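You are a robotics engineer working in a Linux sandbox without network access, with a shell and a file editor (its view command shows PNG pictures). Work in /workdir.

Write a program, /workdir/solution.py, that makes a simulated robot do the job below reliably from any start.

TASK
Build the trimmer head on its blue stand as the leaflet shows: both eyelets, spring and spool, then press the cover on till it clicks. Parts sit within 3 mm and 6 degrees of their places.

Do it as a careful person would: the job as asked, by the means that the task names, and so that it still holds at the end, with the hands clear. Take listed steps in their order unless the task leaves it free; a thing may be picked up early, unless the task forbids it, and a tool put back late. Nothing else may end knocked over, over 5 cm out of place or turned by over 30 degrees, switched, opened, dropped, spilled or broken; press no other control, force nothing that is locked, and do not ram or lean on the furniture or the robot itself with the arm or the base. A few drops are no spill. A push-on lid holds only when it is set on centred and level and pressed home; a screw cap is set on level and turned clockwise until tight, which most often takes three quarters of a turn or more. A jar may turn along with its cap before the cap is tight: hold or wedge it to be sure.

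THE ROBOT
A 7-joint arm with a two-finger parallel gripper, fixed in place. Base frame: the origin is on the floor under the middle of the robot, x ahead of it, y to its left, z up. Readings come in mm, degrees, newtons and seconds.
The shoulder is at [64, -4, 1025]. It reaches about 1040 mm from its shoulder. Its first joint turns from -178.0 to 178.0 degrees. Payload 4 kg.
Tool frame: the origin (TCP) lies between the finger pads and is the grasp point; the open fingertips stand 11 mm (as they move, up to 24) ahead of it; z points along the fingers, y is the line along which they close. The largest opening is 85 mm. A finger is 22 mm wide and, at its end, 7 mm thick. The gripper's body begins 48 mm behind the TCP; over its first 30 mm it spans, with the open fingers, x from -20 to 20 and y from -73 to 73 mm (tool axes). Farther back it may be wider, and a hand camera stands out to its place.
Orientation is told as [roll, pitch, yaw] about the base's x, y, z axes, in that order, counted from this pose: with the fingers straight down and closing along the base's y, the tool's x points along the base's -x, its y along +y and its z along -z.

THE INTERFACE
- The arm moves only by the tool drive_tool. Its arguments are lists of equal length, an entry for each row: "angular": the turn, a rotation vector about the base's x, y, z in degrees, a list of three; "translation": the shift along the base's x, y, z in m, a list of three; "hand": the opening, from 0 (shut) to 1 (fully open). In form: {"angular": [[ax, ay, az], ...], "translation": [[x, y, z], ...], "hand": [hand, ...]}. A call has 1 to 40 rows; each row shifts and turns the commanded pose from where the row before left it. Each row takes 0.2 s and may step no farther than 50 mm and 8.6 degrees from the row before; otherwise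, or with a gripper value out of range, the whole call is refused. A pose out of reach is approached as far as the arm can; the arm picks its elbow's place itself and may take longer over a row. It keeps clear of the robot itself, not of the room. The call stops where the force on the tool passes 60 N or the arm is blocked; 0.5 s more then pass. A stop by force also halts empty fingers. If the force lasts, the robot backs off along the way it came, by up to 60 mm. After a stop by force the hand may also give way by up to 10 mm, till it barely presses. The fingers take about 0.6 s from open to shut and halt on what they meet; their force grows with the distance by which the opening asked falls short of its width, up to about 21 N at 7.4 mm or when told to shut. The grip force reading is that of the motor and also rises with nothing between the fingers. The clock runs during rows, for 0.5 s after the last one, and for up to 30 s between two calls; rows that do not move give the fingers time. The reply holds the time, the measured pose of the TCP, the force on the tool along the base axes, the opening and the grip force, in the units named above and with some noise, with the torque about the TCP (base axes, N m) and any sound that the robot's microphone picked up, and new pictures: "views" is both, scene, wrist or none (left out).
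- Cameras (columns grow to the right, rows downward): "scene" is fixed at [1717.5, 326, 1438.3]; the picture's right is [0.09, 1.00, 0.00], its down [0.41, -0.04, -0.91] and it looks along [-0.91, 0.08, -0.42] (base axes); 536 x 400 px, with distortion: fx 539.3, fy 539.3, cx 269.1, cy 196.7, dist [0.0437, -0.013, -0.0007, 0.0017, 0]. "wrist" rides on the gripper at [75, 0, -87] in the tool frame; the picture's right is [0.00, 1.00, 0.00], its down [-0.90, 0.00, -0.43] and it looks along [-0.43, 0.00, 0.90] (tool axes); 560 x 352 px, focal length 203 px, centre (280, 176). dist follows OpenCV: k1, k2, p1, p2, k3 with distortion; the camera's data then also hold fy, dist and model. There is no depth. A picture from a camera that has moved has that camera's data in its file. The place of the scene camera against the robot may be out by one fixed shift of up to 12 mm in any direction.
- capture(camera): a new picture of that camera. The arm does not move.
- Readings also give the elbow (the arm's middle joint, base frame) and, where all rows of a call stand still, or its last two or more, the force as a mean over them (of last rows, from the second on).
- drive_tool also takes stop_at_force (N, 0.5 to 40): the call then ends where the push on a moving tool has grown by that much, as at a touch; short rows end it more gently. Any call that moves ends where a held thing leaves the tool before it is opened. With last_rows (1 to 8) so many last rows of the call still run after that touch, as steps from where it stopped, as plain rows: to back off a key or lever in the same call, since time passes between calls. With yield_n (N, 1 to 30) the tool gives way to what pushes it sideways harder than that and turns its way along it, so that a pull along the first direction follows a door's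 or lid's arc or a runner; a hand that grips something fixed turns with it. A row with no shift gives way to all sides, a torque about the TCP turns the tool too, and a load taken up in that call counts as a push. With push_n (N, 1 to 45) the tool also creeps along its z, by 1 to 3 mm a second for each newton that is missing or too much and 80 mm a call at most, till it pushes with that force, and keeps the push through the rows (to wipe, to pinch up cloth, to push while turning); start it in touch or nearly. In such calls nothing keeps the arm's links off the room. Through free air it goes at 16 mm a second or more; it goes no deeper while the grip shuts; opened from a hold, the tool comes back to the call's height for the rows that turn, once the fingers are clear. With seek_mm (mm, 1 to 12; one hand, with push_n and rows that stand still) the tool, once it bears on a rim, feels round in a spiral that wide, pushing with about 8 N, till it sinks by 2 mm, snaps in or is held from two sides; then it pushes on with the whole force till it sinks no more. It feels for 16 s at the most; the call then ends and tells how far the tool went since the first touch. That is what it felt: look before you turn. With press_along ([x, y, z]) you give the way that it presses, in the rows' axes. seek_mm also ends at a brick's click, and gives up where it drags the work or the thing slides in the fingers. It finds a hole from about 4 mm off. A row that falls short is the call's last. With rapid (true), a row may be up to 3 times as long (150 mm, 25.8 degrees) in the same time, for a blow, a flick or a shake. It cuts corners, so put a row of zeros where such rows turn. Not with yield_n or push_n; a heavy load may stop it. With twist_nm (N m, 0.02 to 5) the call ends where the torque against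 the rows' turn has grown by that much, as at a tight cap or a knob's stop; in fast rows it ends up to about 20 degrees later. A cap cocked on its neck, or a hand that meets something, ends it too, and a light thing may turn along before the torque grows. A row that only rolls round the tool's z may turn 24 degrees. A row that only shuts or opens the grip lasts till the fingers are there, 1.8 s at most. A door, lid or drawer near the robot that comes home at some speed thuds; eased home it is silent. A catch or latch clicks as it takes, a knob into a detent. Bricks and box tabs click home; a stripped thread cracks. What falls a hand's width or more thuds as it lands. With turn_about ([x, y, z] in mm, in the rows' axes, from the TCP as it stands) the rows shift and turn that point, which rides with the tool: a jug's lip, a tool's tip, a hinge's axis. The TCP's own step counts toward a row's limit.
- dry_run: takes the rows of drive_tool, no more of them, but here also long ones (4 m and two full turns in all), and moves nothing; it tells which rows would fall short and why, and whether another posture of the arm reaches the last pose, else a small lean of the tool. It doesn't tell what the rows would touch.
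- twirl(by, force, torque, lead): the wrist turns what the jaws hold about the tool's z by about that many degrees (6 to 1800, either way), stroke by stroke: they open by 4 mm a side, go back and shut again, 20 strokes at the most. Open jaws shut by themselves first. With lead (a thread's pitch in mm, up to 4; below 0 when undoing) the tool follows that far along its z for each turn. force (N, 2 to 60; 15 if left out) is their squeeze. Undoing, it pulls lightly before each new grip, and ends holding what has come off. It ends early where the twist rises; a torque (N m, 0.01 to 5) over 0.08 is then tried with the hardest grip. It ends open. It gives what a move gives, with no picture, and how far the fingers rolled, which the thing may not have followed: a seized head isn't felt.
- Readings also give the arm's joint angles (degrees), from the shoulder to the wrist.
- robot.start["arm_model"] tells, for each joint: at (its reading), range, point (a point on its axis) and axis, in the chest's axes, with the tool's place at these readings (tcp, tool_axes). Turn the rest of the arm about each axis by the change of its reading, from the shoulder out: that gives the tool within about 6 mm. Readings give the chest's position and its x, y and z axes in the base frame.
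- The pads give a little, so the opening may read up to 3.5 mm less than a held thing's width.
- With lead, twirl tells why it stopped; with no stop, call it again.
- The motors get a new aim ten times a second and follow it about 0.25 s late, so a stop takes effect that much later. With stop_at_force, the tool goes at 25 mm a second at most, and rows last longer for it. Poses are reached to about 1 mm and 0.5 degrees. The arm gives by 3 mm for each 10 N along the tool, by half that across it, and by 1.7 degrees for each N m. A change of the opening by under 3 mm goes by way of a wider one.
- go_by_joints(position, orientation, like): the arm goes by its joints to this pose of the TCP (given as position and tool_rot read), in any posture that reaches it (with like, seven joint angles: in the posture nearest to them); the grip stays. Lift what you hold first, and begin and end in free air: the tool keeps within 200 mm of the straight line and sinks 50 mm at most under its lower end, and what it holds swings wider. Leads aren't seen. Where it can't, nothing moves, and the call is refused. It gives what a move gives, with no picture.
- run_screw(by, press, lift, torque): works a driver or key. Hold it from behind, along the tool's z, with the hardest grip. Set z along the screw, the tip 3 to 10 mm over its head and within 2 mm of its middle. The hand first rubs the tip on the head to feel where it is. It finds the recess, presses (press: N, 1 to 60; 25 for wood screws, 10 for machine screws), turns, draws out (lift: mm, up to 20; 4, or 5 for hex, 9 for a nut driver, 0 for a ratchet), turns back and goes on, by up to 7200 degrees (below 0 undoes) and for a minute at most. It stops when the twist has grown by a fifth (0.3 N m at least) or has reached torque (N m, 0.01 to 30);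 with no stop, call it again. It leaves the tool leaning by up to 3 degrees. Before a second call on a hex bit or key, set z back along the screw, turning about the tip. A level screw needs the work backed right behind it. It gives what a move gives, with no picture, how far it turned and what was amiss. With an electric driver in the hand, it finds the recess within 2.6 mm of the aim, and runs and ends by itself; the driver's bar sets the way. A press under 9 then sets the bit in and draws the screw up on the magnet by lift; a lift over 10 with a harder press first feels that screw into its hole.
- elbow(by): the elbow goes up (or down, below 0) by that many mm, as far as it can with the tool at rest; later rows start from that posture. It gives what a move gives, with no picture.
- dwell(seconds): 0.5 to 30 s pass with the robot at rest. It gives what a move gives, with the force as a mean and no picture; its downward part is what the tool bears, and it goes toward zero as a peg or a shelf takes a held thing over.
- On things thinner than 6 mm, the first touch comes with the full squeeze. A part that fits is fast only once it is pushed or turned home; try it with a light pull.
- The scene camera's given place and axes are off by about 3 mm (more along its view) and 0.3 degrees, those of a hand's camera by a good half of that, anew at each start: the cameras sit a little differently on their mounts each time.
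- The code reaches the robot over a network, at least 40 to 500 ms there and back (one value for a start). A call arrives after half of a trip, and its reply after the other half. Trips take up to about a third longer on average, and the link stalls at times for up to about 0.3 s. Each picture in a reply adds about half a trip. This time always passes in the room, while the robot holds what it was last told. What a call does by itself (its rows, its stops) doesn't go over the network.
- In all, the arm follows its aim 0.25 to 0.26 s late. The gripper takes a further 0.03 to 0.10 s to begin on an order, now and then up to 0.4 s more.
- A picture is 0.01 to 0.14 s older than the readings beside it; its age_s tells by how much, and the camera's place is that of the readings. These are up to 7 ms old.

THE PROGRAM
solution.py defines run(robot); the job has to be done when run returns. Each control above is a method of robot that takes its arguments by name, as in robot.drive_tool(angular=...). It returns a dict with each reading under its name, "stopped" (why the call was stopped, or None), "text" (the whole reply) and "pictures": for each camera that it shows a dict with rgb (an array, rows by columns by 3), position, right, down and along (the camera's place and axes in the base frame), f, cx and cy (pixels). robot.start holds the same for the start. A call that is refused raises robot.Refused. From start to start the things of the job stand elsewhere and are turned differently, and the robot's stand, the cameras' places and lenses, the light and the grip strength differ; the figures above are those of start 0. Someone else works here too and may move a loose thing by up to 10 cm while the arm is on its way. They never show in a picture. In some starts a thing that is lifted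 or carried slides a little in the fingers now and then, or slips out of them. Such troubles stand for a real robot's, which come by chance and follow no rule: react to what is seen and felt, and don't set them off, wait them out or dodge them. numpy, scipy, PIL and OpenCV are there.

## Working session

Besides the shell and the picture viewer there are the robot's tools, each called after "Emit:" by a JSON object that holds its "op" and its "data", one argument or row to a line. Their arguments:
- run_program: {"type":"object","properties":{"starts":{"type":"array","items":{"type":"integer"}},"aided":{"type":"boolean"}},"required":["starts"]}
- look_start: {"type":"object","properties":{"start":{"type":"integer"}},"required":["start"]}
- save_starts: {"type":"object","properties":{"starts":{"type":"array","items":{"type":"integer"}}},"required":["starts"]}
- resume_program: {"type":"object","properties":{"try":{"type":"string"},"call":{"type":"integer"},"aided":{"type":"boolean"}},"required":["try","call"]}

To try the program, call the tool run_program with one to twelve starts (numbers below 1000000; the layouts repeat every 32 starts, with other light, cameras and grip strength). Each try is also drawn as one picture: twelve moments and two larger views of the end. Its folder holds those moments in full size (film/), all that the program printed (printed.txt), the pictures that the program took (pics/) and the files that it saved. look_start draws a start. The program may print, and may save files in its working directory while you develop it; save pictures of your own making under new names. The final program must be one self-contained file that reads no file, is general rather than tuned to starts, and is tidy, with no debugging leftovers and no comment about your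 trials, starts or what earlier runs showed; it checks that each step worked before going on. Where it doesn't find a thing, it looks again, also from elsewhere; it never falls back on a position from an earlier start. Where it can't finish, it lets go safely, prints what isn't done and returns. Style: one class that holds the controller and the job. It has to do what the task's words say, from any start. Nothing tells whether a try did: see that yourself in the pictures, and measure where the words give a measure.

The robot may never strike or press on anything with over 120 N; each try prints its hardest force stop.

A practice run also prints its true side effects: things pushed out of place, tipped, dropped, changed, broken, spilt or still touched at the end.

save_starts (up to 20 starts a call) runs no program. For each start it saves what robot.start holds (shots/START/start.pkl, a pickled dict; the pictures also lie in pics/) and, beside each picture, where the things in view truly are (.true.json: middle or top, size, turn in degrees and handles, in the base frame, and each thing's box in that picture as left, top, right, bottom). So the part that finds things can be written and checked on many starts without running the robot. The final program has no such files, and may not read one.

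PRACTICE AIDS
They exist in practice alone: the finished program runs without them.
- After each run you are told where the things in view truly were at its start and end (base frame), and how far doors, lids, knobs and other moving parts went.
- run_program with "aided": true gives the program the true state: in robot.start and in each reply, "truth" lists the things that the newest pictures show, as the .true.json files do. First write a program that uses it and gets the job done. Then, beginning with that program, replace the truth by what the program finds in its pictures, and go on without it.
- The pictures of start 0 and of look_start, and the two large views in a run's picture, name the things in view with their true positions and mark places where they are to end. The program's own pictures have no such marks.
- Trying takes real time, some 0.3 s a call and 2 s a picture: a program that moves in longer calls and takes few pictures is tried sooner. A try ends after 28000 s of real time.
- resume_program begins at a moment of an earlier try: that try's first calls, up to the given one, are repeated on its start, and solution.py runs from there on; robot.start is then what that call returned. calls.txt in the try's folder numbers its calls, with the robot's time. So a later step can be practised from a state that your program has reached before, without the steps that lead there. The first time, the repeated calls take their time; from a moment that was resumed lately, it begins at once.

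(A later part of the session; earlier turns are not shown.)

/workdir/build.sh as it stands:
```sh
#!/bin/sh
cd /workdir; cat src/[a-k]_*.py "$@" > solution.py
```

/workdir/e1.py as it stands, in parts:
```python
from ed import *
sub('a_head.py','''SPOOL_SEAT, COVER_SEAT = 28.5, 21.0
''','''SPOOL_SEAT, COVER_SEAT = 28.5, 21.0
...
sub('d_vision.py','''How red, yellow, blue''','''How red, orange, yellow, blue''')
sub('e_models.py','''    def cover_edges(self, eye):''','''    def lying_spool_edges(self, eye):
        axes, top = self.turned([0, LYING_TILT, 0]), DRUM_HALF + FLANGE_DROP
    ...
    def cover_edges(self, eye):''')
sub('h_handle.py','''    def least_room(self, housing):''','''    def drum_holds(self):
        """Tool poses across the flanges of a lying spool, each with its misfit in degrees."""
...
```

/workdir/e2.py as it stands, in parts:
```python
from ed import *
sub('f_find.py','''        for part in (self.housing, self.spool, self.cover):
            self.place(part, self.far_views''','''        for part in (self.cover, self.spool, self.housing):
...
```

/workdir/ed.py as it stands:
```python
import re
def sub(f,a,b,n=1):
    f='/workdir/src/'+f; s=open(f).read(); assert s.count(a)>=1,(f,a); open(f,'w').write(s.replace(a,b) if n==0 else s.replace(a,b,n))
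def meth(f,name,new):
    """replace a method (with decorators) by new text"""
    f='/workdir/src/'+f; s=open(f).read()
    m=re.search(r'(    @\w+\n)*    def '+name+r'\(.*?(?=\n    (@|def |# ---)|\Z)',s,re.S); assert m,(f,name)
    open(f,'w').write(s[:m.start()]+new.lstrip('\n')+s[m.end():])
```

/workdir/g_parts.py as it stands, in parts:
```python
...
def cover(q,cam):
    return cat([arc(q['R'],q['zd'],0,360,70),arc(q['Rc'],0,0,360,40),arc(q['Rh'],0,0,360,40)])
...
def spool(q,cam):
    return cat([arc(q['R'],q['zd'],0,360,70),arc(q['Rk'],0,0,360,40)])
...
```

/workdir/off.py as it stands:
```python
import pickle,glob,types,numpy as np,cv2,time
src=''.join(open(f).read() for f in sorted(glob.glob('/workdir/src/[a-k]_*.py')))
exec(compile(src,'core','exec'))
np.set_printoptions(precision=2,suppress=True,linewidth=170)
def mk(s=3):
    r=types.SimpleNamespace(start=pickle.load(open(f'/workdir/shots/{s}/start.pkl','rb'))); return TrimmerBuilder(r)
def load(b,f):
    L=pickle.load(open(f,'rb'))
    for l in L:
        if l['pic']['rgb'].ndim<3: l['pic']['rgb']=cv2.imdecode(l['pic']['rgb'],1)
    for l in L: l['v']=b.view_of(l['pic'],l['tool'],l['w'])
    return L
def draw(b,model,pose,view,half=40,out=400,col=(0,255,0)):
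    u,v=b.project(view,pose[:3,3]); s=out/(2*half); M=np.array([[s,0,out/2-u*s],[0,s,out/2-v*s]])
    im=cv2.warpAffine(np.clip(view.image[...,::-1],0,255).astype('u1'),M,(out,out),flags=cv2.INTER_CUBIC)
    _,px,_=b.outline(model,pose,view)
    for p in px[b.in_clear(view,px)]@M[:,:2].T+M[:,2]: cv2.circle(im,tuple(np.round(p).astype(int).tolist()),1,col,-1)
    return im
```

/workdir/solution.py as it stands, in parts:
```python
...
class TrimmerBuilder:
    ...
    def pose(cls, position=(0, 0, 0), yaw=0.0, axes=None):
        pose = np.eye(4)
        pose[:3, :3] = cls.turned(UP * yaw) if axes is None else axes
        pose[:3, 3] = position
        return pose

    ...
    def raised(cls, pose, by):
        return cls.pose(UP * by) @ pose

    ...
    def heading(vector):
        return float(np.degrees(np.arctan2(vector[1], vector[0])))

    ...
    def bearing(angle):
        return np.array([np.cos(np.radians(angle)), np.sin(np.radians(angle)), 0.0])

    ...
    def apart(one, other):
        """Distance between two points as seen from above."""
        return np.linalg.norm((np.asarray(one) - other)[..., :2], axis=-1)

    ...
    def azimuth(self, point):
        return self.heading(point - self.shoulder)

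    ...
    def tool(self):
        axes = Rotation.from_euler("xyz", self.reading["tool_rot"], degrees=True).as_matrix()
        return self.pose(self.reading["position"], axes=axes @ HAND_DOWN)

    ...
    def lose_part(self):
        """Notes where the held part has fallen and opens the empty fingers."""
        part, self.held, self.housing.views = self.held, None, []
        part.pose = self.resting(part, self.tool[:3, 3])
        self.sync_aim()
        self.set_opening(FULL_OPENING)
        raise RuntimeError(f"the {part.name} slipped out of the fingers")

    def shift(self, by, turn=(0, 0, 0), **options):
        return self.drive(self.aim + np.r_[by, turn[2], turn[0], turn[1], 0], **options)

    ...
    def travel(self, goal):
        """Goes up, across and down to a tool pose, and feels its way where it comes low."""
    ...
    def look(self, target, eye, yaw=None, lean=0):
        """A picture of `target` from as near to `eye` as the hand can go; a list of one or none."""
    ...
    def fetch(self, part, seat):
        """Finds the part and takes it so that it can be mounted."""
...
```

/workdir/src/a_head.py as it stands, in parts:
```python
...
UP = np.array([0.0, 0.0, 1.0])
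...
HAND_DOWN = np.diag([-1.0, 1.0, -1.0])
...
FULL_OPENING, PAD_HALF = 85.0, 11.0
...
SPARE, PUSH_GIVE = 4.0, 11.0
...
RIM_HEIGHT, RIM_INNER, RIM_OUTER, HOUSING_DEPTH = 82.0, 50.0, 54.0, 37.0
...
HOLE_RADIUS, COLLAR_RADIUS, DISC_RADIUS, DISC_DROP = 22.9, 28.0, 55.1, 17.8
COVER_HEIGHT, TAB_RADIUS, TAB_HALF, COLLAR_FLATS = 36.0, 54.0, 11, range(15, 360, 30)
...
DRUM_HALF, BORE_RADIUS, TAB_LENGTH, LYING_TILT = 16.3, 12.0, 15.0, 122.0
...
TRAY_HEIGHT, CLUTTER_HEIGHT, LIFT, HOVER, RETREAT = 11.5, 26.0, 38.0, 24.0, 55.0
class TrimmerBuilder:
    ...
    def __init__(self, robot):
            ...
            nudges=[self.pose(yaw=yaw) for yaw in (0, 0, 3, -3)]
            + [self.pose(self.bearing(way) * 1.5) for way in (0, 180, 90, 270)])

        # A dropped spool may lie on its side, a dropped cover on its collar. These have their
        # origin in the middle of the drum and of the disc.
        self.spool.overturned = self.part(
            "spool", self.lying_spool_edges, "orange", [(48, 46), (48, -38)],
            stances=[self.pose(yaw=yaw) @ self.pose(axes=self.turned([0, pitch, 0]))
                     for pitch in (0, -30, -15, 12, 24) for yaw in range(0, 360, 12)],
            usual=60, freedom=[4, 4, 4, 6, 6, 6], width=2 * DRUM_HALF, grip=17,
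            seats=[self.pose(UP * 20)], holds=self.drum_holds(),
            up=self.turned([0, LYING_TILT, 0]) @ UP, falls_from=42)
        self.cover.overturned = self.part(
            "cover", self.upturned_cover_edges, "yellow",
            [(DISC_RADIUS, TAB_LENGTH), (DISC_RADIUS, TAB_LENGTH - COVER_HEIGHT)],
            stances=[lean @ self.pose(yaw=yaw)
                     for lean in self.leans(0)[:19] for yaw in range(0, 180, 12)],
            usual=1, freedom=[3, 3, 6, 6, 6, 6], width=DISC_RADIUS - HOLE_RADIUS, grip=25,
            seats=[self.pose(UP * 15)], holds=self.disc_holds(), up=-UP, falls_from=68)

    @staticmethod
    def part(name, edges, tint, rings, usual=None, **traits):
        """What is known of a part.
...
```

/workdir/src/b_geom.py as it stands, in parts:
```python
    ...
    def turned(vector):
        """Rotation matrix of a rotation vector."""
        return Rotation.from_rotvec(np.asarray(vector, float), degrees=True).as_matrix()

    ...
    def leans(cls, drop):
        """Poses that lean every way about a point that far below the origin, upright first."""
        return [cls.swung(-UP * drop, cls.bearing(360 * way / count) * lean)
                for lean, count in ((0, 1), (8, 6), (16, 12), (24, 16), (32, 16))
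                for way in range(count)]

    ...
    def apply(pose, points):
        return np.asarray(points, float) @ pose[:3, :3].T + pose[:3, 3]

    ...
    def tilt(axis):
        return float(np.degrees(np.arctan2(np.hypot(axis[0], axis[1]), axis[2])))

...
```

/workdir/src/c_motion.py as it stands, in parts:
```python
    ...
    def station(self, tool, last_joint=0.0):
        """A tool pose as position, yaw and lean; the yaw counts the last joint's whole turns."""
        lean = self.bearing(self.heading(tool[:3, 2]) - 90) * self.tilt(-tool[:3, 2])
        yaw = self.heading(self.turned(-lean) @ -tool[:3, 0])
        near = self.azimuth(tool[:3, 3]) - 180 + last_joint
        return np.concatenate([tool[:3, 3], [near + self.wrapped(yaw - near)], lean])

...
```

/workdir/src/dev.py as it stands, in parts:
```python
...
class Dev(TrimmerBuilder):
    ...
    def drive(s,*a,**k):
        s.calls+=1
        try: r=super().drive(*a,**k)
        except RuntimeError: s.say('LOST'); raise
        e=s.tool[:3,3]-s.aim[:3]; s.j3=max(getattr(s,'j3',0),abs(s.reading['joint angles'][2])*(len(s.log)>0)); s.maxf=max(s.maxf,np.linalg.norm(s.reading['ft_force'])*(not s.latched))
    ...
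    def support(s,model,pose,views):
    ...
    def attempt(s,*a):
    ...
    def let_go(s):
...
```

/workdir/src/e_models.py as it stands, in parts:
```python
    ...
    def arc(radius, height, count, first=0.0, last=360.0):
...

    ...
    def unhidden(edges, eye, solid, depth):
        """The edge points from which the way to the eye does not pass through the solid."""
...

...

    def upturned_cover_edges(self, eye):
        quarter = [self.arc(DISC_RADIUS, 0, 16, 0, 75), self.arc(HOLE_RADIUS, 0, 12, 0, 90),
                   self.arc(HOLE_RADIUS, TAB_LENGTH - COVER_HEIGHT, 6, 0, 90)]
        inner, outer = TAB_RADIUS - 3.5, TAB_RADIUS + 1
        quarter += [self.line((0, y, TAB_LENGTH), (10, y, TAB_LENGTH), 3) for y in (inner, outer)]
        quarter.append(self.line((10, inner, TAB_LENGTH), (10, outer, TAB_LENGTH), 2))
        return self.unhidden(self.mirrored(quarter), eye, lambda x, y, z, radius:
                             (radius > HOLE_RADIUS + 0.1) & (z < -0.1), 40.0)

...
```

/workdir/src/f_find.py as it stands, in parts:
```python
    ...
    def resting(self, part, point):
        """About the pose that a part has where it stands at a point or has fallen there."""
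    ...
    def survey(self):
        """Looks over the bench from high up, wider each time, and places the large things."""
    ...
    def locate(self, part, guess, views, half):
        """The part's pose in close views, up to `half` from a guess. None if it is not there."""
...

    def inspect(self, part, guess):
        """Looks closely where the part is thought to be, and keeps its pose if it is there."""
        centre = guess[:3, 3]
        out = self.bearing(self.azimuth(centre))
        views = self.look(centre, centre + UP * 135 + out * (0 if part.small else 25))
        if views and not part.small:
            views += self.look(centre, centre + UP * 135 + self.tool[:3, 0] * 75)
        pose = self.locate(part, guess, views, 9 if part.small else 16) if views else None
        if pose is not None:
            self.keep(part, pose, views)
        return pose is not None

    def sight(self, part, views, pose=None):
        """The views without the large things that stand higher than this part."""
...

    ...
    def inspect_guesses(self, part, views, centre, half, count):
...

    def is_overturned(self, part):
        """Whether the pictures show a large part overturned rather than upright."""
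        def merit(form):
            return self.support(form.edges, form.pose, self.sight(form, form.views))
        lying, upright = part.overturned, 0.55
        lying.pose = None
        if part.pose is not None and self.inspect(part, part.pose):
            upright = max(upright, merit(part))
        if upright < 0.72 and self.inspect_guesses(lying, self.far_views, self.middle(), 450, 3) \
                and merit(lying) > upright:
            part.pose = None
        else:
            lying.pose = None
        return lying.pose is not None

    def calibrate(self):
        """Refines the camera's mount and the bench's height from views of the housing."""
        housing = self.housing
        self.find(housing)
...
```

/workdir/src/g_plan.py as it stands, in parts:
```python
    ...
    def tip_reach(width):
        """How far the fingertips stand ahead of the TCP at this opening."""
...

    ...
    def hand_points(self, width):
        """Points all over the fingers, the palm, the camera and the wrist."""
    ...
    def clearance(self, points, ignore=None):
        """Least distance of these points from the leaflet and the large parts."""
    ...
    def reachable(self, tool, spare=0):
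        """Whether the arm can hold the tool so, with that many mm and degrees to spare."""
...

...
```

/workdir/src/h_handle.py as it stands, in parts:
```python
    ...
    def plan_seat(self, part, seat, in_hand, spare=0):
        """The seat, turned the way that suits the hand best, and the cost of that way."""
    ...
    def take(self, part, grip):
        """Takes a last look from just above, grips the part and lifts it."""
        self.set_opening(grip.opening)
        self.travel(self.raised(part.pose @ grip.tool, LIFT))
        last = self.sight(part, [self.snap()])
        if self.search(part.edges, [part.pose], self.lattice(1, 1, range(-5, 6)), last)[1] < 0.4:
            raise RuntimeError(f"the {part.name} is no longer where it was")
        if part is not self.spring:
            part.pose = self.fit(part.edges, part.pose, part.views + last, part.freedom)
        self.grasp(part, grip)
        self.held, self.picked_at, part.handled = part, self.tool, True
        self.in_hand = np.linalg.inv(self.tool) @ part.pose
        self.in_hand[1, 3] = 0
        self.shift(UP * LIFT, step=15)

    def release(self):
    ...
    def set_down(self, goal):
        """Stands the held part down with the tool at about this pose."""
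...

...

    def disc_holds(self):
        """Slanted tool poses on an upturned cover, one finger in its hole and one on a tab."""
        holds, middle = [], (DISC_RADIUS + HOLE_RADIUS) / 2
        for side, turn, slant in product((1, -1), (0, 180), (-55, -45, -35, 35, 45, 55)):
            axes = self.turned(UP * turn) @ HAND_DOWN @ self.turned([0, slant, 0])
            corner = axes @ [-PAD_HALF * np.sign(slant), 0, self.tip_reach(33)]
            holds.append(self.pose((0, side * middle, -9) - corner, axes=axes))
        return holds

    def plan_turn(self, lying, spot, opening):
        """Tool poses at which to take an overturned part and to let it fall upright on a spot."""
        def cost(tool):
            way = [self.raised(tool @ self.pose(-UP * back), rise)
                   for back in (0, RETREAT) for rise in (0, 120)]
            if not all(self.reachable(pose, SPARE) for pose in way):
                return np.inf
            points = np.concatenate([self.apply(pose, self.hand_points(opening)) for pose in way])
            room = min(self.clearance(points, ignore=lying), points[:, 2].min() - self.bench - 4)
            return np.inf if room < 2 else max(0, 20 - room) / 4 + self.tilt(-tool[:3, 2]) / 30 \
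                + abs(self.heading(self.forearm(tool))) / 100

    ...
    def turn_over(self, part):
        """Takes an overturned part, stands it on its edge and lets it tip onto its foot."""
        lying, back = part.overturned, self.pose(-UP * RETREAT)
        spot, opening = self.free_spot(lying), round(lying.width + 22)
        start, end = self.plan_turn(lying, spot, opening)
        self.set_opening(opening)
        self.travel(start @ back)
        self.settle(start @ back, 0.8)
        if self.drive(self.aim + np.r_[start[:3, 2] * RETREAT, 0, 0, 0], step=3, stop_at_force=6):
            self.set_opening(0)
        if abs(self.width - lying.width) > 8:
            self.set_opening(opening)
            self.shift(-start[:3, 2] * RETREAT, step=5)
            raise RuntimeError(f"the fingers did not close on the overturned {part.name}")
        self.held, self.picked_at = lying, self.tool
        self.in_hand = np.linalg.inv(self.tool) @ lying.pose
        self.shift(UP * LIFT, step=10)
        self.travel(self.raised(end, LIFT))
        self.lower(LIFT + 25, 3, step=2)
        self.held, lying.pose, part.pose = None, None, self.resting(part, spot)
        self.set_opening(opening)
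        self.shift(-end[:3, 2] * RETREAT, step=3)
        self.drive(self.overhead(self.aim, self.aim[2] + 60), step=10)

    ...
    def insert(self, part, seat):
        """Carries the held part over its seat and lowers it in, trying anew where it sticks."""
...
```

```bash
cd /workdir && grep -H DROP runs/019_start*/trace.txt | awk -F'[/ ]+' '{print $2,$(NF-1),$NF}' | tr '\n' ';'
cat > /tmp/p.py <<'E'
import sys; sys.path.insert(0,'/workdir')
from ed import *
sub('a_head.py',"for pitch in (0, -30, -15, 12, 24)","for pitch in (0, -30, -15, 14, 28)")
sub('f_find.py','''        out = self.bearing(self.azimuth(centre))
        views = self.look(centre, centre + UP * 135 + out * (0 if part.small else 25))
        if views and not part.small:
            views += self.look(centre, centre + UP * 135 + self.tool[:3, 0] * 75)
''','''        out = self.bearing(self.azimuth(centre))
        above = centre + UP * (135 + part.rings[0][1] + 25 * (part.handled and not part.small))
        views = self.look(centre, above + out * (0 if part.small else 25))
        if views and not part.small:
            views += self.look(centre, above + self.tool[:3, 0] * 75)
''')
sub('h_handle.py','''        self.held, self.picked_at, part.handled = part, self.tool, True
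        self.in_hand = np.linalg.inv(self.tool) @ part.pose
        self.in_hand[1, 3] = 0
        self.shift(UP * LIFT, step=15)
''','''        part.handled = True
        self.lift(part)
        self.in_hand[1, 3] = 0

    def lift(self, part):
        """Lifts a gripped part; one that has fallen under the housing is drawn out first."""
        self.held, self.picked_at = part, self.tool
        self.in_hand = np.linalg.inv(self.tool) @ part.pose
        away = (part.pose - self.housing.pose)[:3, 3]
        overlap = RIM_OUTER + part.radius + 3 - self.apart(away, 0)
        if not part.small and away[2] < 0 < overlap < part.radius:
            self.shift(self.bearing(self.heading(away)) * overlap + UP * 6, step=5)
        self.shift(UP * LIFT, step=15)
''')
sub('h_handle.py','''        self.held, self.picked_at = lying, self.tool
        self.in_hand = np.linalg.inv(self.tool) @ lying.pose
        self.shift(UP * LIFT, step=10)
''','''        self.lift(lying)
''')
E
python /tmp/p.py
cat > src/exp7.py <<'E'

# practice only: drop a large part beside the housing's rim, then stand it upright again
def drop(s,p,off):
    s.fetch(p,p.seats[0])
    seat,_=s.plan_seat(p,p.seats[0],s.in_hand)
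    goal=s.raised(s.housing.pose@seat,p.entry+HOVER)@np.linalg.inv(s.in_hand)
    way=s.bearing(s.heading(s.tool[:3,3]-goal[:3,3]))
    s.travel(s.pose(way*off)@goal); s.p('DROP',p.name,off)
    s.opening=85.; s.drive(rest=4); s.lose_part()
def build(s):
    s.attempt(s.calibrate); s.eyelet.mounted=True
    for p,offs in ((s.cover,(45,55,35)),(s.spool,(40,50))):
        for off in offs:
            try: drop(s,p,off)
            except RuntimeError as e: s.p('x',e); s.let_go()
            s.fails=0; s.survey()
            T=[t for l in s.log[-6:] for t in l['truth'] if p.name in t['name']]
            s.p('TRUE',T[-1:] and (T[-1]['centre'],T[-1]['tilt']))
            if T and T[-1]['tilt']>60: break
        def back():
            s.fetch(p,p.seats[0]); s.set_down(s.picked_at); print('Upright',p.name)
        try: s.attempt(back)
        except SystemError: print('Failed',p.name)
Dev.build=build
MAXFAIL=2
E
./build.sh src/dev.py src/exp7.py; python -c "import ast;ast.parse(open('solution.py').read())"
```

```text
019_start10 spool 8.0;019_start10 cover 20.0;019_start15 spool 8.0;019_start2 spool 70.0;019_start4 spool 0.0;019_start4 cover 70.0;019_start6 spool 8.0;019_start8 spool 20.0;019_start9 spool 8.0;019_start9 cover 70.0;
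```

Emit:
{"op": "run_program", "data": {
  "starts": [1,4,6,9],
  "aided": true
}}

```text
start 1: the program ran to its end; ended at 543 s after 239 calls; force stops 0; side effects: head spool on the floor; picture: runs/027_start1/film.png
truly, at the start (base frame, mm): trimmer head stand middle [370.0, 366.0, 846.0], turned 34.0 degrees; line eyelet middle [530.0, 100.0, 809.0], turned -83.0 degrees; line eyelet middle [622.0, 70.0, 813.0], turned 40.0 degrees; feed spring middle [424.0, 215.0, 811.0], turned 103.0 degrees; line spool middle [530.0, 225.0, 835.0], turned -35.0 degrees; head cover middle [735.0, 159.0, 822.0], turned 107.0 degrees; blue head parts tray middle [604.0, 202.0, 810.0], turned -45.0 degrees; filing kit lid middle [657.0, 441.0, 826.0], turned to -0.0 degrees (shut 0.0, open 120.0); filing kit pack middle [657.0, 441.0, 808.0], turned -47.0 degrees; file handle middle [643.0, 486.0, 814.0], turned -48.0 degrees
truly, at the end (base frame, mm): trimmer head stand middle [370.0, 366.0, 846.0], turned 34.0 degrees; line eyelet middle [530.0, 100.0, 809.0], turned -83.0 degrees; line eyelet middle [622.0, 70.0, 813.0], turned 40.0 degrees; feed spring middle [424.0, 215.0, 811.0], turned 103.0 degrees; head cover middle [467.0, 322.0, 820.0], turned -89.0 degrees; blue head parts tray middle [605.0, 202.0, 810.0], turned -45.0 degrees; filing kit lid middle [657.0, 441.0, 826.0], turned to -0.0 degrees (shut 0.0, open 120.0); file handle middle [643.0, 486.0, 814.0], turned -48.0 degrees; filing kit pack middle [657.0, 441.0, 808.0], turned -47.0 degrees; depth gauge middle [696.0, 393.0, 805.0], turned -45.0 degrees; round file middle [694.0, 465.0, 812.0], turned 133.0 degrees; left guide roller middle [709.0, 421.0, 809.0],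 turned to -36000.0 degrees (shut -36000.0, open 36000.0); round file middle [700.0, 471.0, 812.0], turned 133.0 degrees; roller guide middle [719.0, 411.0, 808.0], turned -47.0 degrees; flat file middle [709.0, 472.0, 817.0], turned -47.0 degrees; right guide roller middle [728.0, 401.0, 809.0], turned to -36000.0 degrees (shut -36000.0, open 36000.0)
truly, parts that move: filing kit lid turns from 0 (shut) to 120 (open) degrees: -0 at the start, -0 to -0 on the way, -0 at the end; left guide roller turns from -36000 (shut) to 36000 (open) degrees: -36000 at the start, -36000 to -36000 on the way, -36000 at the end; right guide roller turns from -36000 (shut) to 36000 (open) degrees: -36000 at the start, -36000 to -36000 on the way, -36000 at the end
GAVE UP
Setback: operands could not be broadcast together with shapes (7,) (6,) . Setback: operands could not be broadcast together with shapes (7,) (6,) . Setback: operands could not be broadcast together with shapes (7,) (6,) . Failed cover done 0 calls 239 pics 68 real 663 j3 45 F 4

start 4: the program ran to its end; ended at 539 s after 224 calls; force stops 0; side effects: none; picture: runs/027_start4/film.png
truly, at the start (base frame, mm): trimmer head stand middle [479.0, 294.0, 846.0], turned 63.0 degrees; line eyelet middle [636.0, 270.0, 809.0], turned 89.0 degrees; line eyelet middle [650.0, 55.0, 813.0], turned -18.0 degrees; feed spring middle [543.0, 202.0, 811.0], turned 65.0 degrees; line spool middle [693.0, 169.0, 835.0], turned 82.0 degrees; head cover middle [835.0, -12.0, 821.0], turned 93.0 degrees; trimmer head leaflet middle [248.0, 566.0, 933.0], turned -37.0 degrees; file handle middle [749.0, 380.0, 814.0], turned -48.0 degrees; filing kit lid middle [763.0, 335.0, 826.0], turned to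 -0.0 degrees (shut 0.0, open 120.0); filing kit pack middle [764.0, 335.0, 808.0], turned -47.0 degrees; tuning screwdriver middle [425.0, 680.0, 803.0], turned -50.0 degrees; round file middle [800.0, 359.0, 812.0], turned 133.0 degrees
truly, at the end (base frame, mm): trimmer head stand middle [479.0, 294.0, 846.0], turned 63.0 degrees; line eyelet middle [678.0, 284.0, 809.0], turned 40.0 degrees; line eyelet middle [650.0, 55.0, 813.0], turned -18.0 degrees; feed spring middle [522.0, 175.0, 811.0], turned 139.0 degrees; line spool middle [620.0, 268.0, 833.0], turned 54.0 degrees; head cover middle [561.0, 205.0, 825.0], turned 50.0 degrees; filing kit lid middle [763.0, 335.0, 826.0], turned to -0.0 degrees (shut 0.0, open 120.0); file handle middle [749.0, 380.0, 814.0], turned -48.0 degrees; filing kit pack middle [764.0, 336.0, 808.0], turned -48.0 degrees; blue head parts tray middle [711.0, 96.0, 810.0], turned -45.0 degrees; depth gauge middle [803.0, 287.0, 805.0], turned -46.0 degrees; round file middle [800.0, 360.0, 812.0], turned 132.0 degrees; round file middle [806.0, 365.0, 812.0], turned 132.0 degrees; left guide roller middle [816.0, 315.0, 809.0], turned to -36000.0 degrees (shut -36000.0, open 36000.0); flat file middle [816.0, 366.0, 817.0], turned -48.0 degrees; roller guide middle [825.0, 305.0, 808.0], turned -48.0 degrees
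truly, parts that move: filing kit lid turns from 0 (shut) to 120 (open) degrees: -0 at the start, -0 to -0 on the way, -0 at the end; left guide roller turns from -36000 (shut) to 36000 (open) degrees: -36000 at the start, -36000 to -36000 on the way, -36000 at the end; right guide roller turns from -36000 (shut) to 36000 (open) degrees: -36000 at the start, -36000 to -36000 on the way, -36000 at the end
GAVE UP
Setback: the hand cannot get at the overturned cover. Setback: the hand cannot get at the overturned cover. Setback: the hand cannot get at the overturned cover. Failed cover done 0 calls 223 pics 68 real 623 j3 45 F 3

start 6: the program ran to its end; ended at 565 s after 246 calls; force stops 0; side effects: none; picture: runs/027_start6/film.png
truly, at the start (base frame, mm): trimmer head stand middle [378.0, 296.0, 846.0], turned 2.0 degrees; line eyelet middle [457.0, 421.0, 809.0], turned -81.0 degrees; line eyelet middle [495.0, 348.0, 809.0], turned -105.0 degrees; feed spring middle [571.0, 13.0, 811.0], turned 84.0 degrees; line spool middle [563.0, 206.0, 835.0], turned -45.0 degrees; head cover middle [725.0, 110.0, 821.0], turned 106.0 degrees; trimmer head leaflet middle [175.0, 558.0, 933.0], turned -44.0 degrees
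truly, at the end (base frame, mm): trimmer head stand middle [378.0, 296.0, 846.0], turned 2.0 degrees; line eyelet middle [457.0, 421.0, 809.0], turned -81.0 degrees; line eyelet middle [495.0, 348.0, 809.0], turned -105.0 degrees; feed spring middle [571.0, 13.0, 811.0], turned 84.0 degrees; line spool middle [491.0, 256.0, 861.0], turned 102.0 degrees; head cover middle [482.0, 253.0, 827.0], turned -42.0 degrees; blue head parts tray middle [604.0, 131.0, 810.0], turned -45.0 degrees; filing kit lid middle [657.0, 370.0, 826.0], turned to -0.0 degrees (shut 0.0, open 120.0); file handle middle [643.0, 415.0, 814.0], turned -48.0 degrees; filing kit pack middle [657.0, 371.0, 808.0], turned -47.0 degrees; depth gauge middle [696.0, 322.0, 805.0], turned -45.0 degrees; round file middle [694.0, 395.0, 812.0], turned 133.0 degrees; left guide roller middle [709.0, 350.0, 809.0], turned to -36000.0 degrees (shut -36000.0, open 36000.0); round file middle [700.0, 400.0, 812.0], turned 133.0 degrees; flat file middle [709.0, 401.0, 817.0], turned -47.0 degrees; roller guide middle [719.0, 340.0, 808.0], turned -47.0 degrees
truly, parts that move: filing kit lid turns from 0 (shut) to 120 (open) degrees: -0 at the start, -0 to -0 on the way, -0 at the end; left guide roller turns from -36000 (shut) to 36000 (open) degrees: -36000 at the start, -36000 to -36000 on the way, -36000 at the end; right guide roller turns from -36000 (shut) to 36000 (open) degrees: -36000 at the start, -36000 to -36000 on the way, -36000 at the end
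GAVE UP
Setback: operands could not be broadcast together with shapes (7,) (6,) . Setback: operands could not be broadcast together with shapes (7,) (6,) . Setback: operands could not be broadcast together with shapes (7,) (6,) . Failed cover done 0 calls 246 pics 68 real 696 j3 46 F 4

start 9: the program ran to its end; ended at 536 s after 232 calls; force stops 0; side effects: none; picture: runs/027_start9/film.png
truly, at the start (base frame, mm): trimmer head stand middle [469.0, 419.0, 846.0], turned 7.0 degrees; line eyelet middle [502.0, 216.0, 809.0], turned -69.0 degrees; line eyelet middle [564.0, 226.0, 813.0], turned 77.0 degrees; feed spring middle [706.0, 85.0, 815.0], turned 166.0 degrees; line spool middle [620.0, 285.0, 835.0], turned 56.0 degrees; head cover middle [825.0, 131.0, 821.0], turned 44.0 degrees; trimmer head leaflet middle [200.0, 693.0, 933.0], turned -52.0 degrees
truly, at the end (base frame, mm): trimmer head stand middle [469.0, 419.0, 846.0], turned 7.0 degrees; line eyelet middle [502.0, 216.0, 809.0], turned -69.0 degrees; line eyelet middle [564.0, 225.0, 813.0], turned 74.0 degrees; feed spring middle [706.0, 85.0, 815.0], turned 166.0 degrees; line spool middle [553.0, 248.0, 837.0], turned -82.0 degrees; head cover middle [543.0, 333.0, 819.0], turned 69.0 degrees; filing kit lid middle [728.0, 441.0, 826.0], turned to -0.0 degrees (shut 0.0, open 120.0); file handle middle [714.0, 486.0, 814.0], turned -48.0 degrees; filing kit pack middle [728.0, 442.0, 808.0], turned -47.0 degrees; blue head parts tray middle [678.0, 206.0, 810.0], turned -42.0 degrees; round file middle [765.0, 465.0, 812.0], turned 133.0 degrees; depth gauge middle [767.0, 393.0, 805.0], turned -45.0 degrees; round file middle [770.0, 471.0, 812.0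], turned 133.0 degrees; flat file middle [780.0, 472.0, 817.0], turned -47.0 degrees; left guide roller middle [780.0, 421.0, 809.0], turned to -36000.0 degrees (shut -36000.0, open 36000.0); roller guide middle [789.0, 411.0, 808.0], turned -47.0 degrees
truly, parts that move: filing kit lid turns from 0 (shut) to 120 (open) degrees: -0 at the start, -0 to -0 on the way, -0 at the end; left guide roller turns from -36000 (shut) to 36000 (open) degrees: -36000 at the start, -36000 to -36000 on the way, -36000 at the end; right guide roller turns from -36000 (shut) to 36000 (open) degrees: -36000 at the start, -36000 to -36000 on the way, -36000 at the end
GAVE UP
Setback: the hand cannot get at the overturned cover. Setback: operands could not be broadcast together with shapes (7,) (6,) . Setback: operands could not be broadcast together with shapes (7,) (6,) . Failed cover done 0 calls 230 pics 68 real 669 j3 59 F 2
```

```bash
cd /workdir && python - <<'E'
from ed import *
sub('h_handle.py',"if self.drive(self.aim + np.r_[start[:3, 2] * RETREAT, 0, 0, 0], step=3, stop_at_force=6):","if self.shift(start[:3, 2] * RETREAT, step=3, stop_at_force=6):")
sub('exp7.py',"            try: drop(s,p,off)","            s.fails=0\n            try: drop(s,p,off)")
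E
for s in 1 4 6 9; do echo == $s; sed -n '/DROP/,$p' runs/027_start$s/trace.txt | grep -E "DROP|TRUE|Setback|turn |lying|upturned|stop|LOST|OFF|take|While|set_down" | cut -c1-200 | head -7; done; grep -n "" runs/027_start1/calls.txt | sed -n '1,3p'
```

```text
== 1
 #19 c71 DROP cover 45
 #25 c86 TRUE ([465.0, 313.0, 826.0], 170)
   #29 c99 inspect upturned_cover sup 0.81 [465.7 312.4 829.7] y84.8 t10.3 ERR [ 0.7 -0.6  3.7] yaw -1.2 tilt170
  #29 c99 is_overturned upturned_cover sup 0.81 [465.7 312.4 829.7] y84.8 t10.3 ERR [ 0.7 -0.6  3.7] yaw -1.2 tilt170
  #34 c115 turn [641.9 117.2 804. ] [ 501.5  302.5  851.4 -271.6   37.7   -9.4    0. ] [ 681.7  126.3  854.5 -240.   -58.   -33.5    0. ]
Setback: operands could not be broadcast together with shapes (7,) (6,) .
   #44 c150 inspect upturned_cover sup 0.80 [465.7 312.2 829.6] y84.7 t10.0 ERR [ 0.7 -0.8  3.6] yaw -1.3 tilt170
== 4
 #19 c73 DROP cover 45
 #25 c88 TRUE ([565.0, 212.0, 821.0], 175)
   #29 c102 inspect upturned_cover sup 0.80 [565.5 212.8 823. ] y26.6 t6.2 ERR [0.5 0.8 2. ] yaw -2.4 tilt175
  #29 c102 is_overturned upturned_cover sup 0.80 [565.5 212.8 823. ] y26.6 t6.2 ERR [0.5 0.8 2. ] yaw -2.4 tilt175
Setback: the hand cannot get at the overturned cover.
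   #44 c144 inspect upturned_cover sup 0.80 [565.5 212.9 823.1] y26.7 t6.0 ERR [0.5 0.9 2.1] yaw -2.3 tilt175
  #44 c144 is_overturned upturned_cover sup 0.80 [565.5 212.9 823.1] y26.7 t6.0 ERR [0.5 0.9 2.1] yaw -2.3 tilt175
== 6
 #19 c71 DROP cover 45
 #25 c86 TRUE ([493.0, 247.0, 829.0], 166)
   #29 c100 inspect upturned_cover sup 0.79 [494.1 246.1 831.6] y142.6 t12.0 ERR [ 1.1 -0.9  2.6] yaw 3.6 tilt166
  #29 c100 is_overturned upturned_cover sup 0.79 [494.1 246.1 831.6] y142.6 t12.0 ERR [ 1.1 -0.9  2.6] yaw 3.6 tilt166
  #34 c116 turn [590.3  89.4 804.2] [ 475.   212.1  849.8 -218.1   19.2   27.     0. ] [626.6 108.  854.8 -80.   66.   11.6   0. ]
Setback: operands could not be broadcast together with shapes (7,) (6,) .
   #44 c147 inspect upturned_cover sup 0.84 [493.8 246.7 831.9] y140.8 t13.5 ERR [ 0.8 -0.3  2.9] yaw 1.8 tilt166
== 9
 #19 c72 DROP cover 45
 #25 c87 TRUE ([552.0, 340.0, 827.0], 168)
   #29 c100 inspect upturned_cover sup 0.76 [552.2 338.6 830.8] y70.9 t10.3 ERR [ 0.2 -1.4  3.8] yaw -9.1 tilt168
  #29 c100 is_overturned upturned_cover sup 0.76 [552.2 338.6 830.8] y70.9 t10.3 ERR [ 0.2 -1.4  3.8] yaw -9.1 tilt168
Setback: the hand cannot get at the overturned cover.
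   #44 c142 inspect upturned_cover sup 0.83 [551.7 339.  830.4] y82.1 t12.1 ERR [-0.3 -1.   3.4] yaw 2.1 tilt168
  #44 c142 is_overturned upturned_cover sup 0.83 [551.7 339.  830.4] y82.1 t12.1 ERR [-0.3 -1.   3.4] yaw 2.1 tilt168
1:1 1.0 s drive_tool
2:2 4.6 s drive_tool
3:3 5.6 s drive_tool
```

```bash
cd /workdir && cat > t.py <<'E'
from off import *
for s in (4,9):
    b=mk(s); L=load(b,f'runs/027_start{s}/log.pkl'); F=b.cover.overturned; l=L[33]
    b.bench=l['bench']; b.board=l['board']; b.camera_fix=l['fix']; b.housing.pose=l['poses']['housing']; b.spool.pose=l['poses']['spool']
    V=[L[28]['v'],L[29]['v']]; c=np.array([t for t in L[29]['truth'] if 'cover' in t['name']][0]['centre'])
    F.pose=b.locate(F,b.resting(F,c),V,16); F.views=V
    print(s,F.pose[:3,3],b.housing.pose[:3,3],b.spool.pose[:3,3])
    for h in F.holds:
        tool=F.pose@h
        way=[b.raised(tool@b.pose(-UP*back),rise) for back in (0,RETREAT) for rise in (0,120)]
        pts=np.concatenate([b.apply(p,b.hand_points(54)) for p in way])
        print(''.join('Y' if b.reachable(p,SPARE) else 'n' for p in way),'%.0f/%.0f'%(b.clearance(pts,F),pts[:,2].min()-b.bench),end='  ')
    print()
E
python t.py
```

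```text
4 [565.45 212.8  823.11] [479.2  295.12 881.89] [693.8  167.9  862.89]
YYnn -14/12  Ynnn -12/15  nnnn -10/15  nnnn -7/14  nnnn -6/14  nnnn -3/14  nnnn -3/-13  nnnn -6/9  nnnn -7/14  nYnY -10/15  nnnn -12/15  nnnn -14/14  YYnn 26/15  Ynnn 26/17  nnnn 26/17  nnnn 7/17  nnnn 2/17  nnnn -9/16  nnnn -27/-11  nnnn -19/12  nnnn -12/17  nYnY 26/17  nnnn 26/17  nnnn 26/17  
9 [552.13 338.59 830.76] [468.91 417.61 881.83] [618.9  282.   862.83]
YYYY -6/2  YYYY -8/12  nYYY -10/12  nnnn -12/12  nnnn -14/12  nnnn -19/11  nnnn -19/-12  nnnn -14/10  nnnn -12/12  nYYY -10/12  nYnY -8/12  nYnY -6/12  YYYY -14/15  YYYY -10/25  YYYY -7/26  nnnn -7/25  nnnn -4/25  nnnn -5/25  nnnn -5/1  nnnn -4/24  nnnn -7/25  YYYY -7/26  YYYY -10/25  nYnY -14/25  
```

```bash
cd /workdir && cat > /tmp/p.py <<'E'
import sys; sys.path.insert(0,'/workdir')
from ed import *
meth('e_models.py','upturned_cover_edges','''
    def upturned_cover_edges(self, eye):
        edges = np.concatenate([self.arc(DISC_RADIUS, 0, 64), self.arc(HOLE_RADIUS, 0, 48),
                                self.arc(HOLE_RADIUS, TAB_LENGTH - COVER_HEIGHT, 24)], 1)
        return self.unhidden(edges, eye, lambda x, y, z, radius:
                             (radius > HOLE_RADIUS + 0.1) & (z < -0.1), 40.0)
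''')
sub('a_head.py','''            stances=[lean @ self.pose(yaw=yaw)
                     for lean in self.leans(0)[:19] for yaw in range(0, 180, 12)],
            usual=1, freedom=[3, 3, 6, 6, 6, 6], width=DISC_RADIUS - HOLE_RADIUS, grip=25,
            seats=[self.pose(UP * 15)], holds=self.disc_holds(), up=-UP, falls_from=68)
''','''            stances=self.leans(0), usual=1, freedom=[3, 3, 6, 6, 6, 0],
            width=DISC_RADIUS - HOLE_RADIUS, grip=25, seats=[self.pose(UP * 15)],
            holds=self.disc_holds(), up=-UP, falls_from=68)
''')
meth('h_handle.py','disc_holds','''
    def disc_holds(self):
        """Slanted tool poses on an upturned cover, one finger in its hole and one at its edge."""
        holds, middle = [], (DISC_RADIUS + HOLE_RADIUS) / 2
        for turn, slant in product((0, 180), (-55, -45, -35, 35, 45, 55)):
            axes = self.turned(UP * turn) @ HAND_DOWN @ self.turned([0, slant, 0])
            corner = axes @ [-PAD_HALF * np.sign(slant), 0, self.tip_reach(33)]
            holds.append(self.pose((0, middle, -9) - corner, axes=axes))
        return [self.pose(yaw=around) @ hold for around in range(0, 360, 20) for hold in holds]
''')
sub('h_handle.py',"for back in (0, RETREAT) for rise in (0, 120)]","for back in (0, RETREAT) for rise in (0, 80)]")
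E
python /tmp/p.py; cat > t.py <<'E'
from off import *
for s in (1,4,6,9):
    b=mk(s); L=load(b,f'runs/027_start{s}/log.pkl'); F=b.cover.overturned; l=L[33]
    b.bench=l['bench']; b.board=l['board']; b.camera_fix=l['fix']; b.housing.pose=l['poses']['housing']; b.spool.pose=l['poses']['spool']
    V=[L[28]['v'],L[29]['v']]; T=[t for t in L[29]['truth'] if 'cover' in t['name']][0]; c=np.array(T['centre'])
    F.pose=b.locate(F,b.resting(F,c),V,16); F.views=V
    print(s,F.pose[:3,3]-c,b.tilt(F.pose[:3,2]),T['tilt'],b.support(F.edges,F.pose,V))
    t0=time.time(); a,e=b.plan_turn(F,np.array([620,110,804.]),54); print(b.station(a),b.station(e),time.time()-t0)
    V=[L[i]['v'] for i,l in enumerate(L[:19]) if l['name'].endswith('inspect')][-2:]
    T=[t for t in L[17]['truth'] if 'cover' in t['name']][0]; c=np.array(T['centre']); P=b.locate(F,b.resting(F,c),V,16)
    print('  on upright',P is not None and b.support(F.edges,P,V))
E
python t.py; ./build.sh src/dev.py src/exp7.py
```

```text
1 [ 0.87 -0.66  3.6 ] 9.839677686330381 170 0.8505788389761991
[499.28 335.78 844.43 -40.23  28.05  35.53   0.  ] [ 604.35  147.78  859.17 -320.     36.64  -43.66    0.  ] 1.0038189888000488
  on upright 0.6945757922167823
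4 [0.42 0.87 2.18] 6.0083814767355195 175 0.8342392914458437
[ 584.54  178.22  840.01 -320.13   24.65  -30.23    0.  ] [579.5  115.08 854.59 -80.    65.98  11.63   0.  ] 1.3200225830078125
  on upright 0.8031458748511459
6 [ 0.81 -0.25  2.6 ] 13.28882551804986 166 0.8591017135314878
[ 459.98  225.71  847.14 -238.7    20.33    8.92    0.  ] [ 660.59  115.61  850.03 -100.     75.83  -13.37    0.  ] 1.028573751449585
  on upright 0.791342446368926
9 [ 0.01 -1.23  3.69] 10.771917159285795 168 0.811249011981508
[ 513.11  324.62  842.38 -257.13   37.69    0.55    0.  ] [656.32 128.63 854.59 -80.    65.98  11.63   0.  ] 0.8437068462371826
  on upright 0.7682567955890028
```

```bash
cd /workdir && cat > /tmp/p.py <<'E'
import sys; sys.path.insert(0,'/workdir')
from ed import *
meth('f_find.py','is_overturned','''
    def is_overturned(self, part):
        """Whether the pictures show a large part overturned rather than upright."""
        def merit(form, pose, views):
            return 0 if pose is None else self.support(form.edges, pose, self.sight(form, views, pose))
        lying = part.overturned
        lying.pose = None
        if part.pose is not None and self.inspect(part, part.pose) \\
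                and merit(part, part.pose, part.views) > 0.72:
            return False
        if self.inspect_guesses(lying, self.far_views, self.middle(), 450, 3):
            upright = self.locate(part, self.resting(part, lying.pose[:3, 3]), lying.views, 16)
            if merit(lying, lying.pose, lying.views) > max(0.55, merit(part, upright, lying.views)):
                part.pose = None
                return True
        lying.pose = None
        return False
''')
sub('f_find.py',"return 0 if pose is None else self.support(form.edges, pose, self.sight(form, views, pose))","return pose is not None and self.support(form.edges, pose, self.sight(form, views, pose))")
E
python /tmp/p.py;  awk 'length>100' src/[a-k]_*.py; ./build.sh src/dev.py src/exp7.py
```

```text
            return pose is not None and self.support(form.edges, pose, self.sight(form, views, pose))
```

Emit:
{"op": "run_program", "data": {
  "starts": [1,4,6,9],
  "aided": true
}}

```text
start 1: the program ran to its end; ended at 870 s after 422 calls; force stops 0; side effects: none; picture: runs/028_start1/film.png
truly, at the start (base frame, mm): trimmer head stand middle [370.0, 366.0, 846.0], turned 34.0 degrees; line eyelet middle [530.0, 100.0, 809.0], turned -83.0 degrees; line eyelet middle [622.0, 70.0, 813.0], turned 40.0 degrees; feed spring middle [424.0, 215.0, 811.0], turned 103.0 degrees; line spool middle [530.0, 225.0, 835.0], turned -35.0 degrees; head cover middle [735.0, 159.0, 822.0], turned 107.0 degrees; blue head parts tray middle [604.0, 202.0, 810.0], turned -45.0 degrees; filing kit lid middle [657.0, 441.0, 826.0], turned to -0.0 degrees (shut 0.0, open 120.0); filing kit pack middle [657.0, 441.0, 808.0], turned -47.0 degrees; file handle middle [643.0, 486.0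, 814.0], turned -48.0 degrees
truly, at the end (base frame, mm): trimmer head stand middle [370.0, 366.0, 846.0], turned 34.0 degrees; line eyelet middle [530.0, 100.0, 809.0], turned -83.0 degrees; line eyelet middle [622.0, 70.0, 813.0], turned 40.0 degrees; feed spring middle [424.0, 215.0, 811.0], turned 103.0 degrees; line spool middle [593.0, 231.0, 835.0], turned -35.0 degrees; head cover middle [615.0, 114.0, 821.0], turned -77.0 degrees; blue head parts tray middle [605.0, 202.0, 810.0], turned -45.0 degrees; flange nut middle [767.0, 273.0, 804.0], turned -45.0 degrees; depth gauge middle [696.0, 393.0, 805.0], turned -45.0 degrees; flange nut middle [792.0, 234.0, 804.0], turned -25.0 degrees; filing kit lid middle [657.0, 441.0, 826.0], turned to -0.0 degrees (shut 0.0, open 120.0); right guide roller middle [728.0, 401.0, 809.0], turned to -36000.0 degrees (shut -36000.0, open 36000.0); roller guide middle [719.0, 411.0, 808.0], turned -47.0 degrees; left guide roller middle [709.0, 421.0, 809.0], turned to -36000.0 degrees (shut -36000.0, open 36000.0); filing kit pack middle [657.0, 441.0, 808.0], turned -47.0 degrees; spark plug middle [833.0, 301.0, 807.0], turned 35.0 degrees
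truly, parts that move: filing kit lid turns from 0 (shut) to 120 (open) degrees: -0 at the start, -0 to -0 on the way, -0 at the end; left guide roller turns from -36000 (shut) to 36000 (open) degrees: -36000 at the start, -36000 to -36000 on the way, -36000 at the end; right guide roller turns from -36000 (shut) to 36000 (open) degrees: -36000 at the start, -36000 to -36000 on the way, -36000 at the end; grease gun plunger slides from 0 (shut) to 13 (open) mm: -0 at the start, -0 to -0 on the way, -0 at the end
Setback: the cover's tabs are not in sight. Upright cover Setback: the spool is not in sight. Upright spool done 0 calls 420 pics 110 real 962 j3 57 F 3

start 4: the program ran to its end; ended at 621 s after 307 calls; force stops 0; side effects: none; picture: runs/028_start4/film.png
truly, at the start (base frame, mm): trimmer head stand middle [479.0, 294.0, 846.0], turned 63.0 degrees; line eyelet middle [636.0, 270.0, 809.0], turned 89.0 degrees; line eyelet middle [650.0, 55.0, 813.0], turned -18.0 degrees; feed spring middle [543.0, 202.0, 811.0], turned 65.0 degrees; line spool middle [693.0, 169.0, 835.0], turned 82.0 degrees; head cover middle [835.0, -12.0, 821.0], turned 93.0 degrees; trimmer head leaflet middle [248.0, 566.0, 933.0], turned -37.0 degrees; file handle middle [749.0, 380.0, 814.0], turned -48.0 degrees; filing kit lid middle [763.0, 335.0, 826.0], turned to -0.0 degrees (shut 0.0, open 120.0); filing kit pack middle [764.0, 335.0, 808.0], turned -47.0 degrees; tuning screwdriver middle [425.0, 680.0, 803.0], turned -50.0 degrees; round file middle [800.0, 359.0, 812.0], turned 133.0 degrees
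truly, at the end (base frame, mm): trimmer head stand middle [479.0, 294.0, 846.0], turned 63.0 degrees; line eyelet middle [638.0, 283.0, 809.0], turned 93.0 degrees; line eyelet middle [650.0, 55.0, 813.0], turned -18.0 degrees; feed spring middle [533.0, 182.0, 811.0], turned 78.0 degrees; line spool middle [594.0, 168.0, 841.0], turned -15.0 degrees; head cover middle [742.0, 74.0, 823.0], turned -61.0 degrees; blue head parts tray middle [711.0, 96.0, 810.0], turned -45.0 degrees; filing kit lid middle [763.0, 335.0, 826.0], turned to -0.0 degrees (shut 0.0, open 120.0); depth gauge middle [802.0, 287.0, 805.0], turned -45.0 degrees; filing kit pack middle [764.0, 335.0, 808.0], turned -47.0 degrees; file handle middle [749.0, 380.0, 814.0], turned -48.0 degrees; left guide roller middle [815.0, 315.0, 809.0], turned to -36000.0 degrees (shut -36000.0, open 36000.0); roller guide middle [825.0, 305.0, 808.0], turned -47.0 degrees; right guide roller middle [834.0, 295.0, 809.0], turned to -36000.0 degrees (shut -36000.0, open 36000.0); flange nut middle [873.0, 167.0, 804.0], turned -45.0 degrees; round file middle [800.0, 359.0, 812.0], turned 133.0 degrees
truly, parts that move: filing kit lid turns from 0 (shut) to 120 (open) degrees: -0 at the start, -0 to -0 on the way, -0 at the end; left guide roller turns from -36000 (shut) to 36000 (open) degrees: -36000 at the start, -36000 to -36000 on the way, -36000 at the end; right guide roller turns from -36000 (shut) to 36000 (open) degrees: -36000 at the start, -36000 to -36000 on the way, -36000 at the end
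Upright cover Upright spool done 0 calls 306 pics 75 real 717 j3 55 F 3

start 6: the program ran to its end; ended at 1026 s after 493 calls; force stops 0; side effects: flat file tipped; flat file was pushed out of place; round file was pushed out of place; picture: runs/028_start6/film.png
truly, at the start (base frame, mm): trimmer head stand middle [378.0, 296.0, 846.0], turned 2.0 degrees; line eyelet middle [457.0, 421.0, 809.0], turned -81.0 degrees; line eyelet middle [495.0, 348.0, 809.0], turned -105.0 degrees; feed spring middle [571.0, 13.0, 811.0], turned 84.0 degrees; line spool middle [563.0, 206.0, 835.0], turned -45.0 degrees; head cover middle [725.0, 110.0, 821.0], turned 106.0 degrees; trimmer head leaflet middle [175.0, 558.0, 933.0], turned -44.0 degrees
truly, at the end (base frame, mm): trimmer head stand middle [378.0, 296.0, 846.0], turned 2.0 degrees; line eyelet middle [457.0, 421.0, 809.0], turned -81.0 degrees; line eyelet middle [495.0, 348.0, 809.0], turned -105.0 degrees; feed spring middle [571.0, 13.0, 811.0], turned 84.0 degrees; line spool middle [517.0, 204.0, 835.0], turned 149.0 degrees; head cover middle [616.0, 245.0, 824.0], turned -124.0 degrees; blue head parts tray middle [605.0, 131.0, 810.0], turned -45.0 degrees; filing kit lid middle [663.0, 373.0, 826.0], turned to -0.0 degrees (shut 0.0, open 120.0); depth gauge middle [704.0, 327.0, 805.0], turned -44.0 degrees; filing kit pack middle [664.0, 374.0, 808.0], turned -45.0 degrees; file handle middle [647.0, 418.0, 814.0], turned -46.0 degrees; left guide roller middle [716.0, 355.0, 809.0], turned to -36000.0 degrees (shut -36000.0, open 36000.0); flange nut middle [767.0, 202.0, 804.0], turned -45.0 degrees; roller guide middle [726.0, 345.0, 808.0], turned -45.0 degrees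; right guide roller middle [735.0, 335.0, 809.0], turned to -36000.0 degrees (shut -36000.0, open 36000.0); round file middle [699.0, 399.0, 812.0], turned 135.0 degrees
truly, parts that move: filing kit lid turns from 0 (shut) to 120 (open) degrees: -0 at the start, -0 to -0 on the way, -0 at the end; left guide roller turns from -36000 (shut) to 36000 (open) degrees: -36000 at the start, -36000 to -36000 on the way, -36000 at the end; right guide roller turns from -36000 (shut) to 36000 (open) degrees: -36000 at the start, -36000 to -36000 on the way, -36000 at the end; fore nut far clip slides from 0 (shut) to 4 (open) mm: -0 at the start, -0 to -0 on the way, -0 at the end; case front flap turns from 0 (shut) to 90 (open) degrees: 90.2 at the start, 90.2 to 90.2 on the way, 90.2 at the end; air filter clip slides from 0 (shut) to 4 (open) mm: -0 at the start, -0 to -0 on the way, -0 at the end; rear nut far clip slides from 0 (shut) to 4 (open) mm: -0 at the start, -0 to -0 on the way, -0 at the end; depth gauge clip slides from 0 (shut) to 4 (open) mm: -0 at the start, -0 to -0 on the way, -0 at the end
Setback: the hand cannot get at the cover. Setback: the cover is not in sight. Upright cover Setback: the fingers did not close on the spool. Setback: the fingers did not close on the spool. Setback: the fingers did not close on the spool. Failed spool done 0 calls 492 pics 132 real 1130 j3 69 F 13

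start 9: the program ran to its end; ended at 632 s after 317 calls; force stops 0; side effects: none; picture: runs/028_start9/film.png
truly, at the start (base frame, mm): trimmer head stand middle [469.0, 419.0, 846.0], turned 7.0 degrees; line eyelet middle [502.0, 216.0, 809.0], turned -69.0 degrees; line eyelet middle [564.0, 226.0, 813.0], turned 77.0 degrees; feed spring middle [706.0, 85.0, 815.0], turned 166.0 degrees; line spool middle [620.0, 285.0, 835.0], turned 56.0 degrees; head cover middle [825.0, 131.0, 821.0], turned 44.0 degrees; trimmer head leaflet middle [200.0, 693.0, 933.0], turned -52.0 degrees
truly, at the end (base frame, mm): trimmer head stand middle [400.0, 422.0, 846.0], turned 7.0 degrees; line eyelet middle [502.0, 216.0, 809.0], turned -69.0 degrees; line eyelet middle [564.0, 226.0, 813.0], turned 77.0 degrees; feed spring middle [706.0, 85.0, 815.0], turned 166.0 degrees; line spool middle [662.0, 235.0, 835.0], turned 25.0 degrees; head cover middle [706.0, 93.0, 822.0], turned 59.0 degrees; blue head parts tray middle [678.0, 206.0, 810.0], turned -42.0 degrees; flange nut middle [838.0, 273.0, 804.0], turned -45.0 degrees; depth gauge middle [767.0, 393.0, 805.0], turned -45.0 degrees; flange nut middle [863.0, 234.0, 804.0], turned -25.0 degrees; filing kit lid middle [728.0, 441.0, 826.0], turned to -0.0 degrees (shut 0.0, open 120.0); right guide roller middle [799.0, 401.0, 809.0], turned to -36000.0 degrees (shut -36000.0, open 36000.0); roller guide middle [789.0, 411.0, 808.0], turned -47.0 degrees; filing kit pack middle [728.0, 442.0, 808.0], turned -47.0 degrees; left guide roller middle [780.0, 421.0, 809.0], turned to -36000.0 degrees (shut -36000.0, open 36000.0); spark plug middle [904.0, 301.0, 807.0], turned 35.0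 degrees
truly, parts that move: filing kit lid turns from 0 (shut) to 120 (open) degrees: -0 at the start, -0 to -0 on the way, -0 at the end; left guide roller turns from -36000 (shut) to 36000 (open) degrees: -36000 at the start, -36000 to -36000 on the way, -36000 at the end; right guide roller turns from -36000 (shut) to 36000 (open) degrees: -36000 at the start, -36000 to -36000 on the way, -36000 at the end
Upright cover Upright spool done 0 calls 316 pics 75 real 729 j3 50 F 4
```

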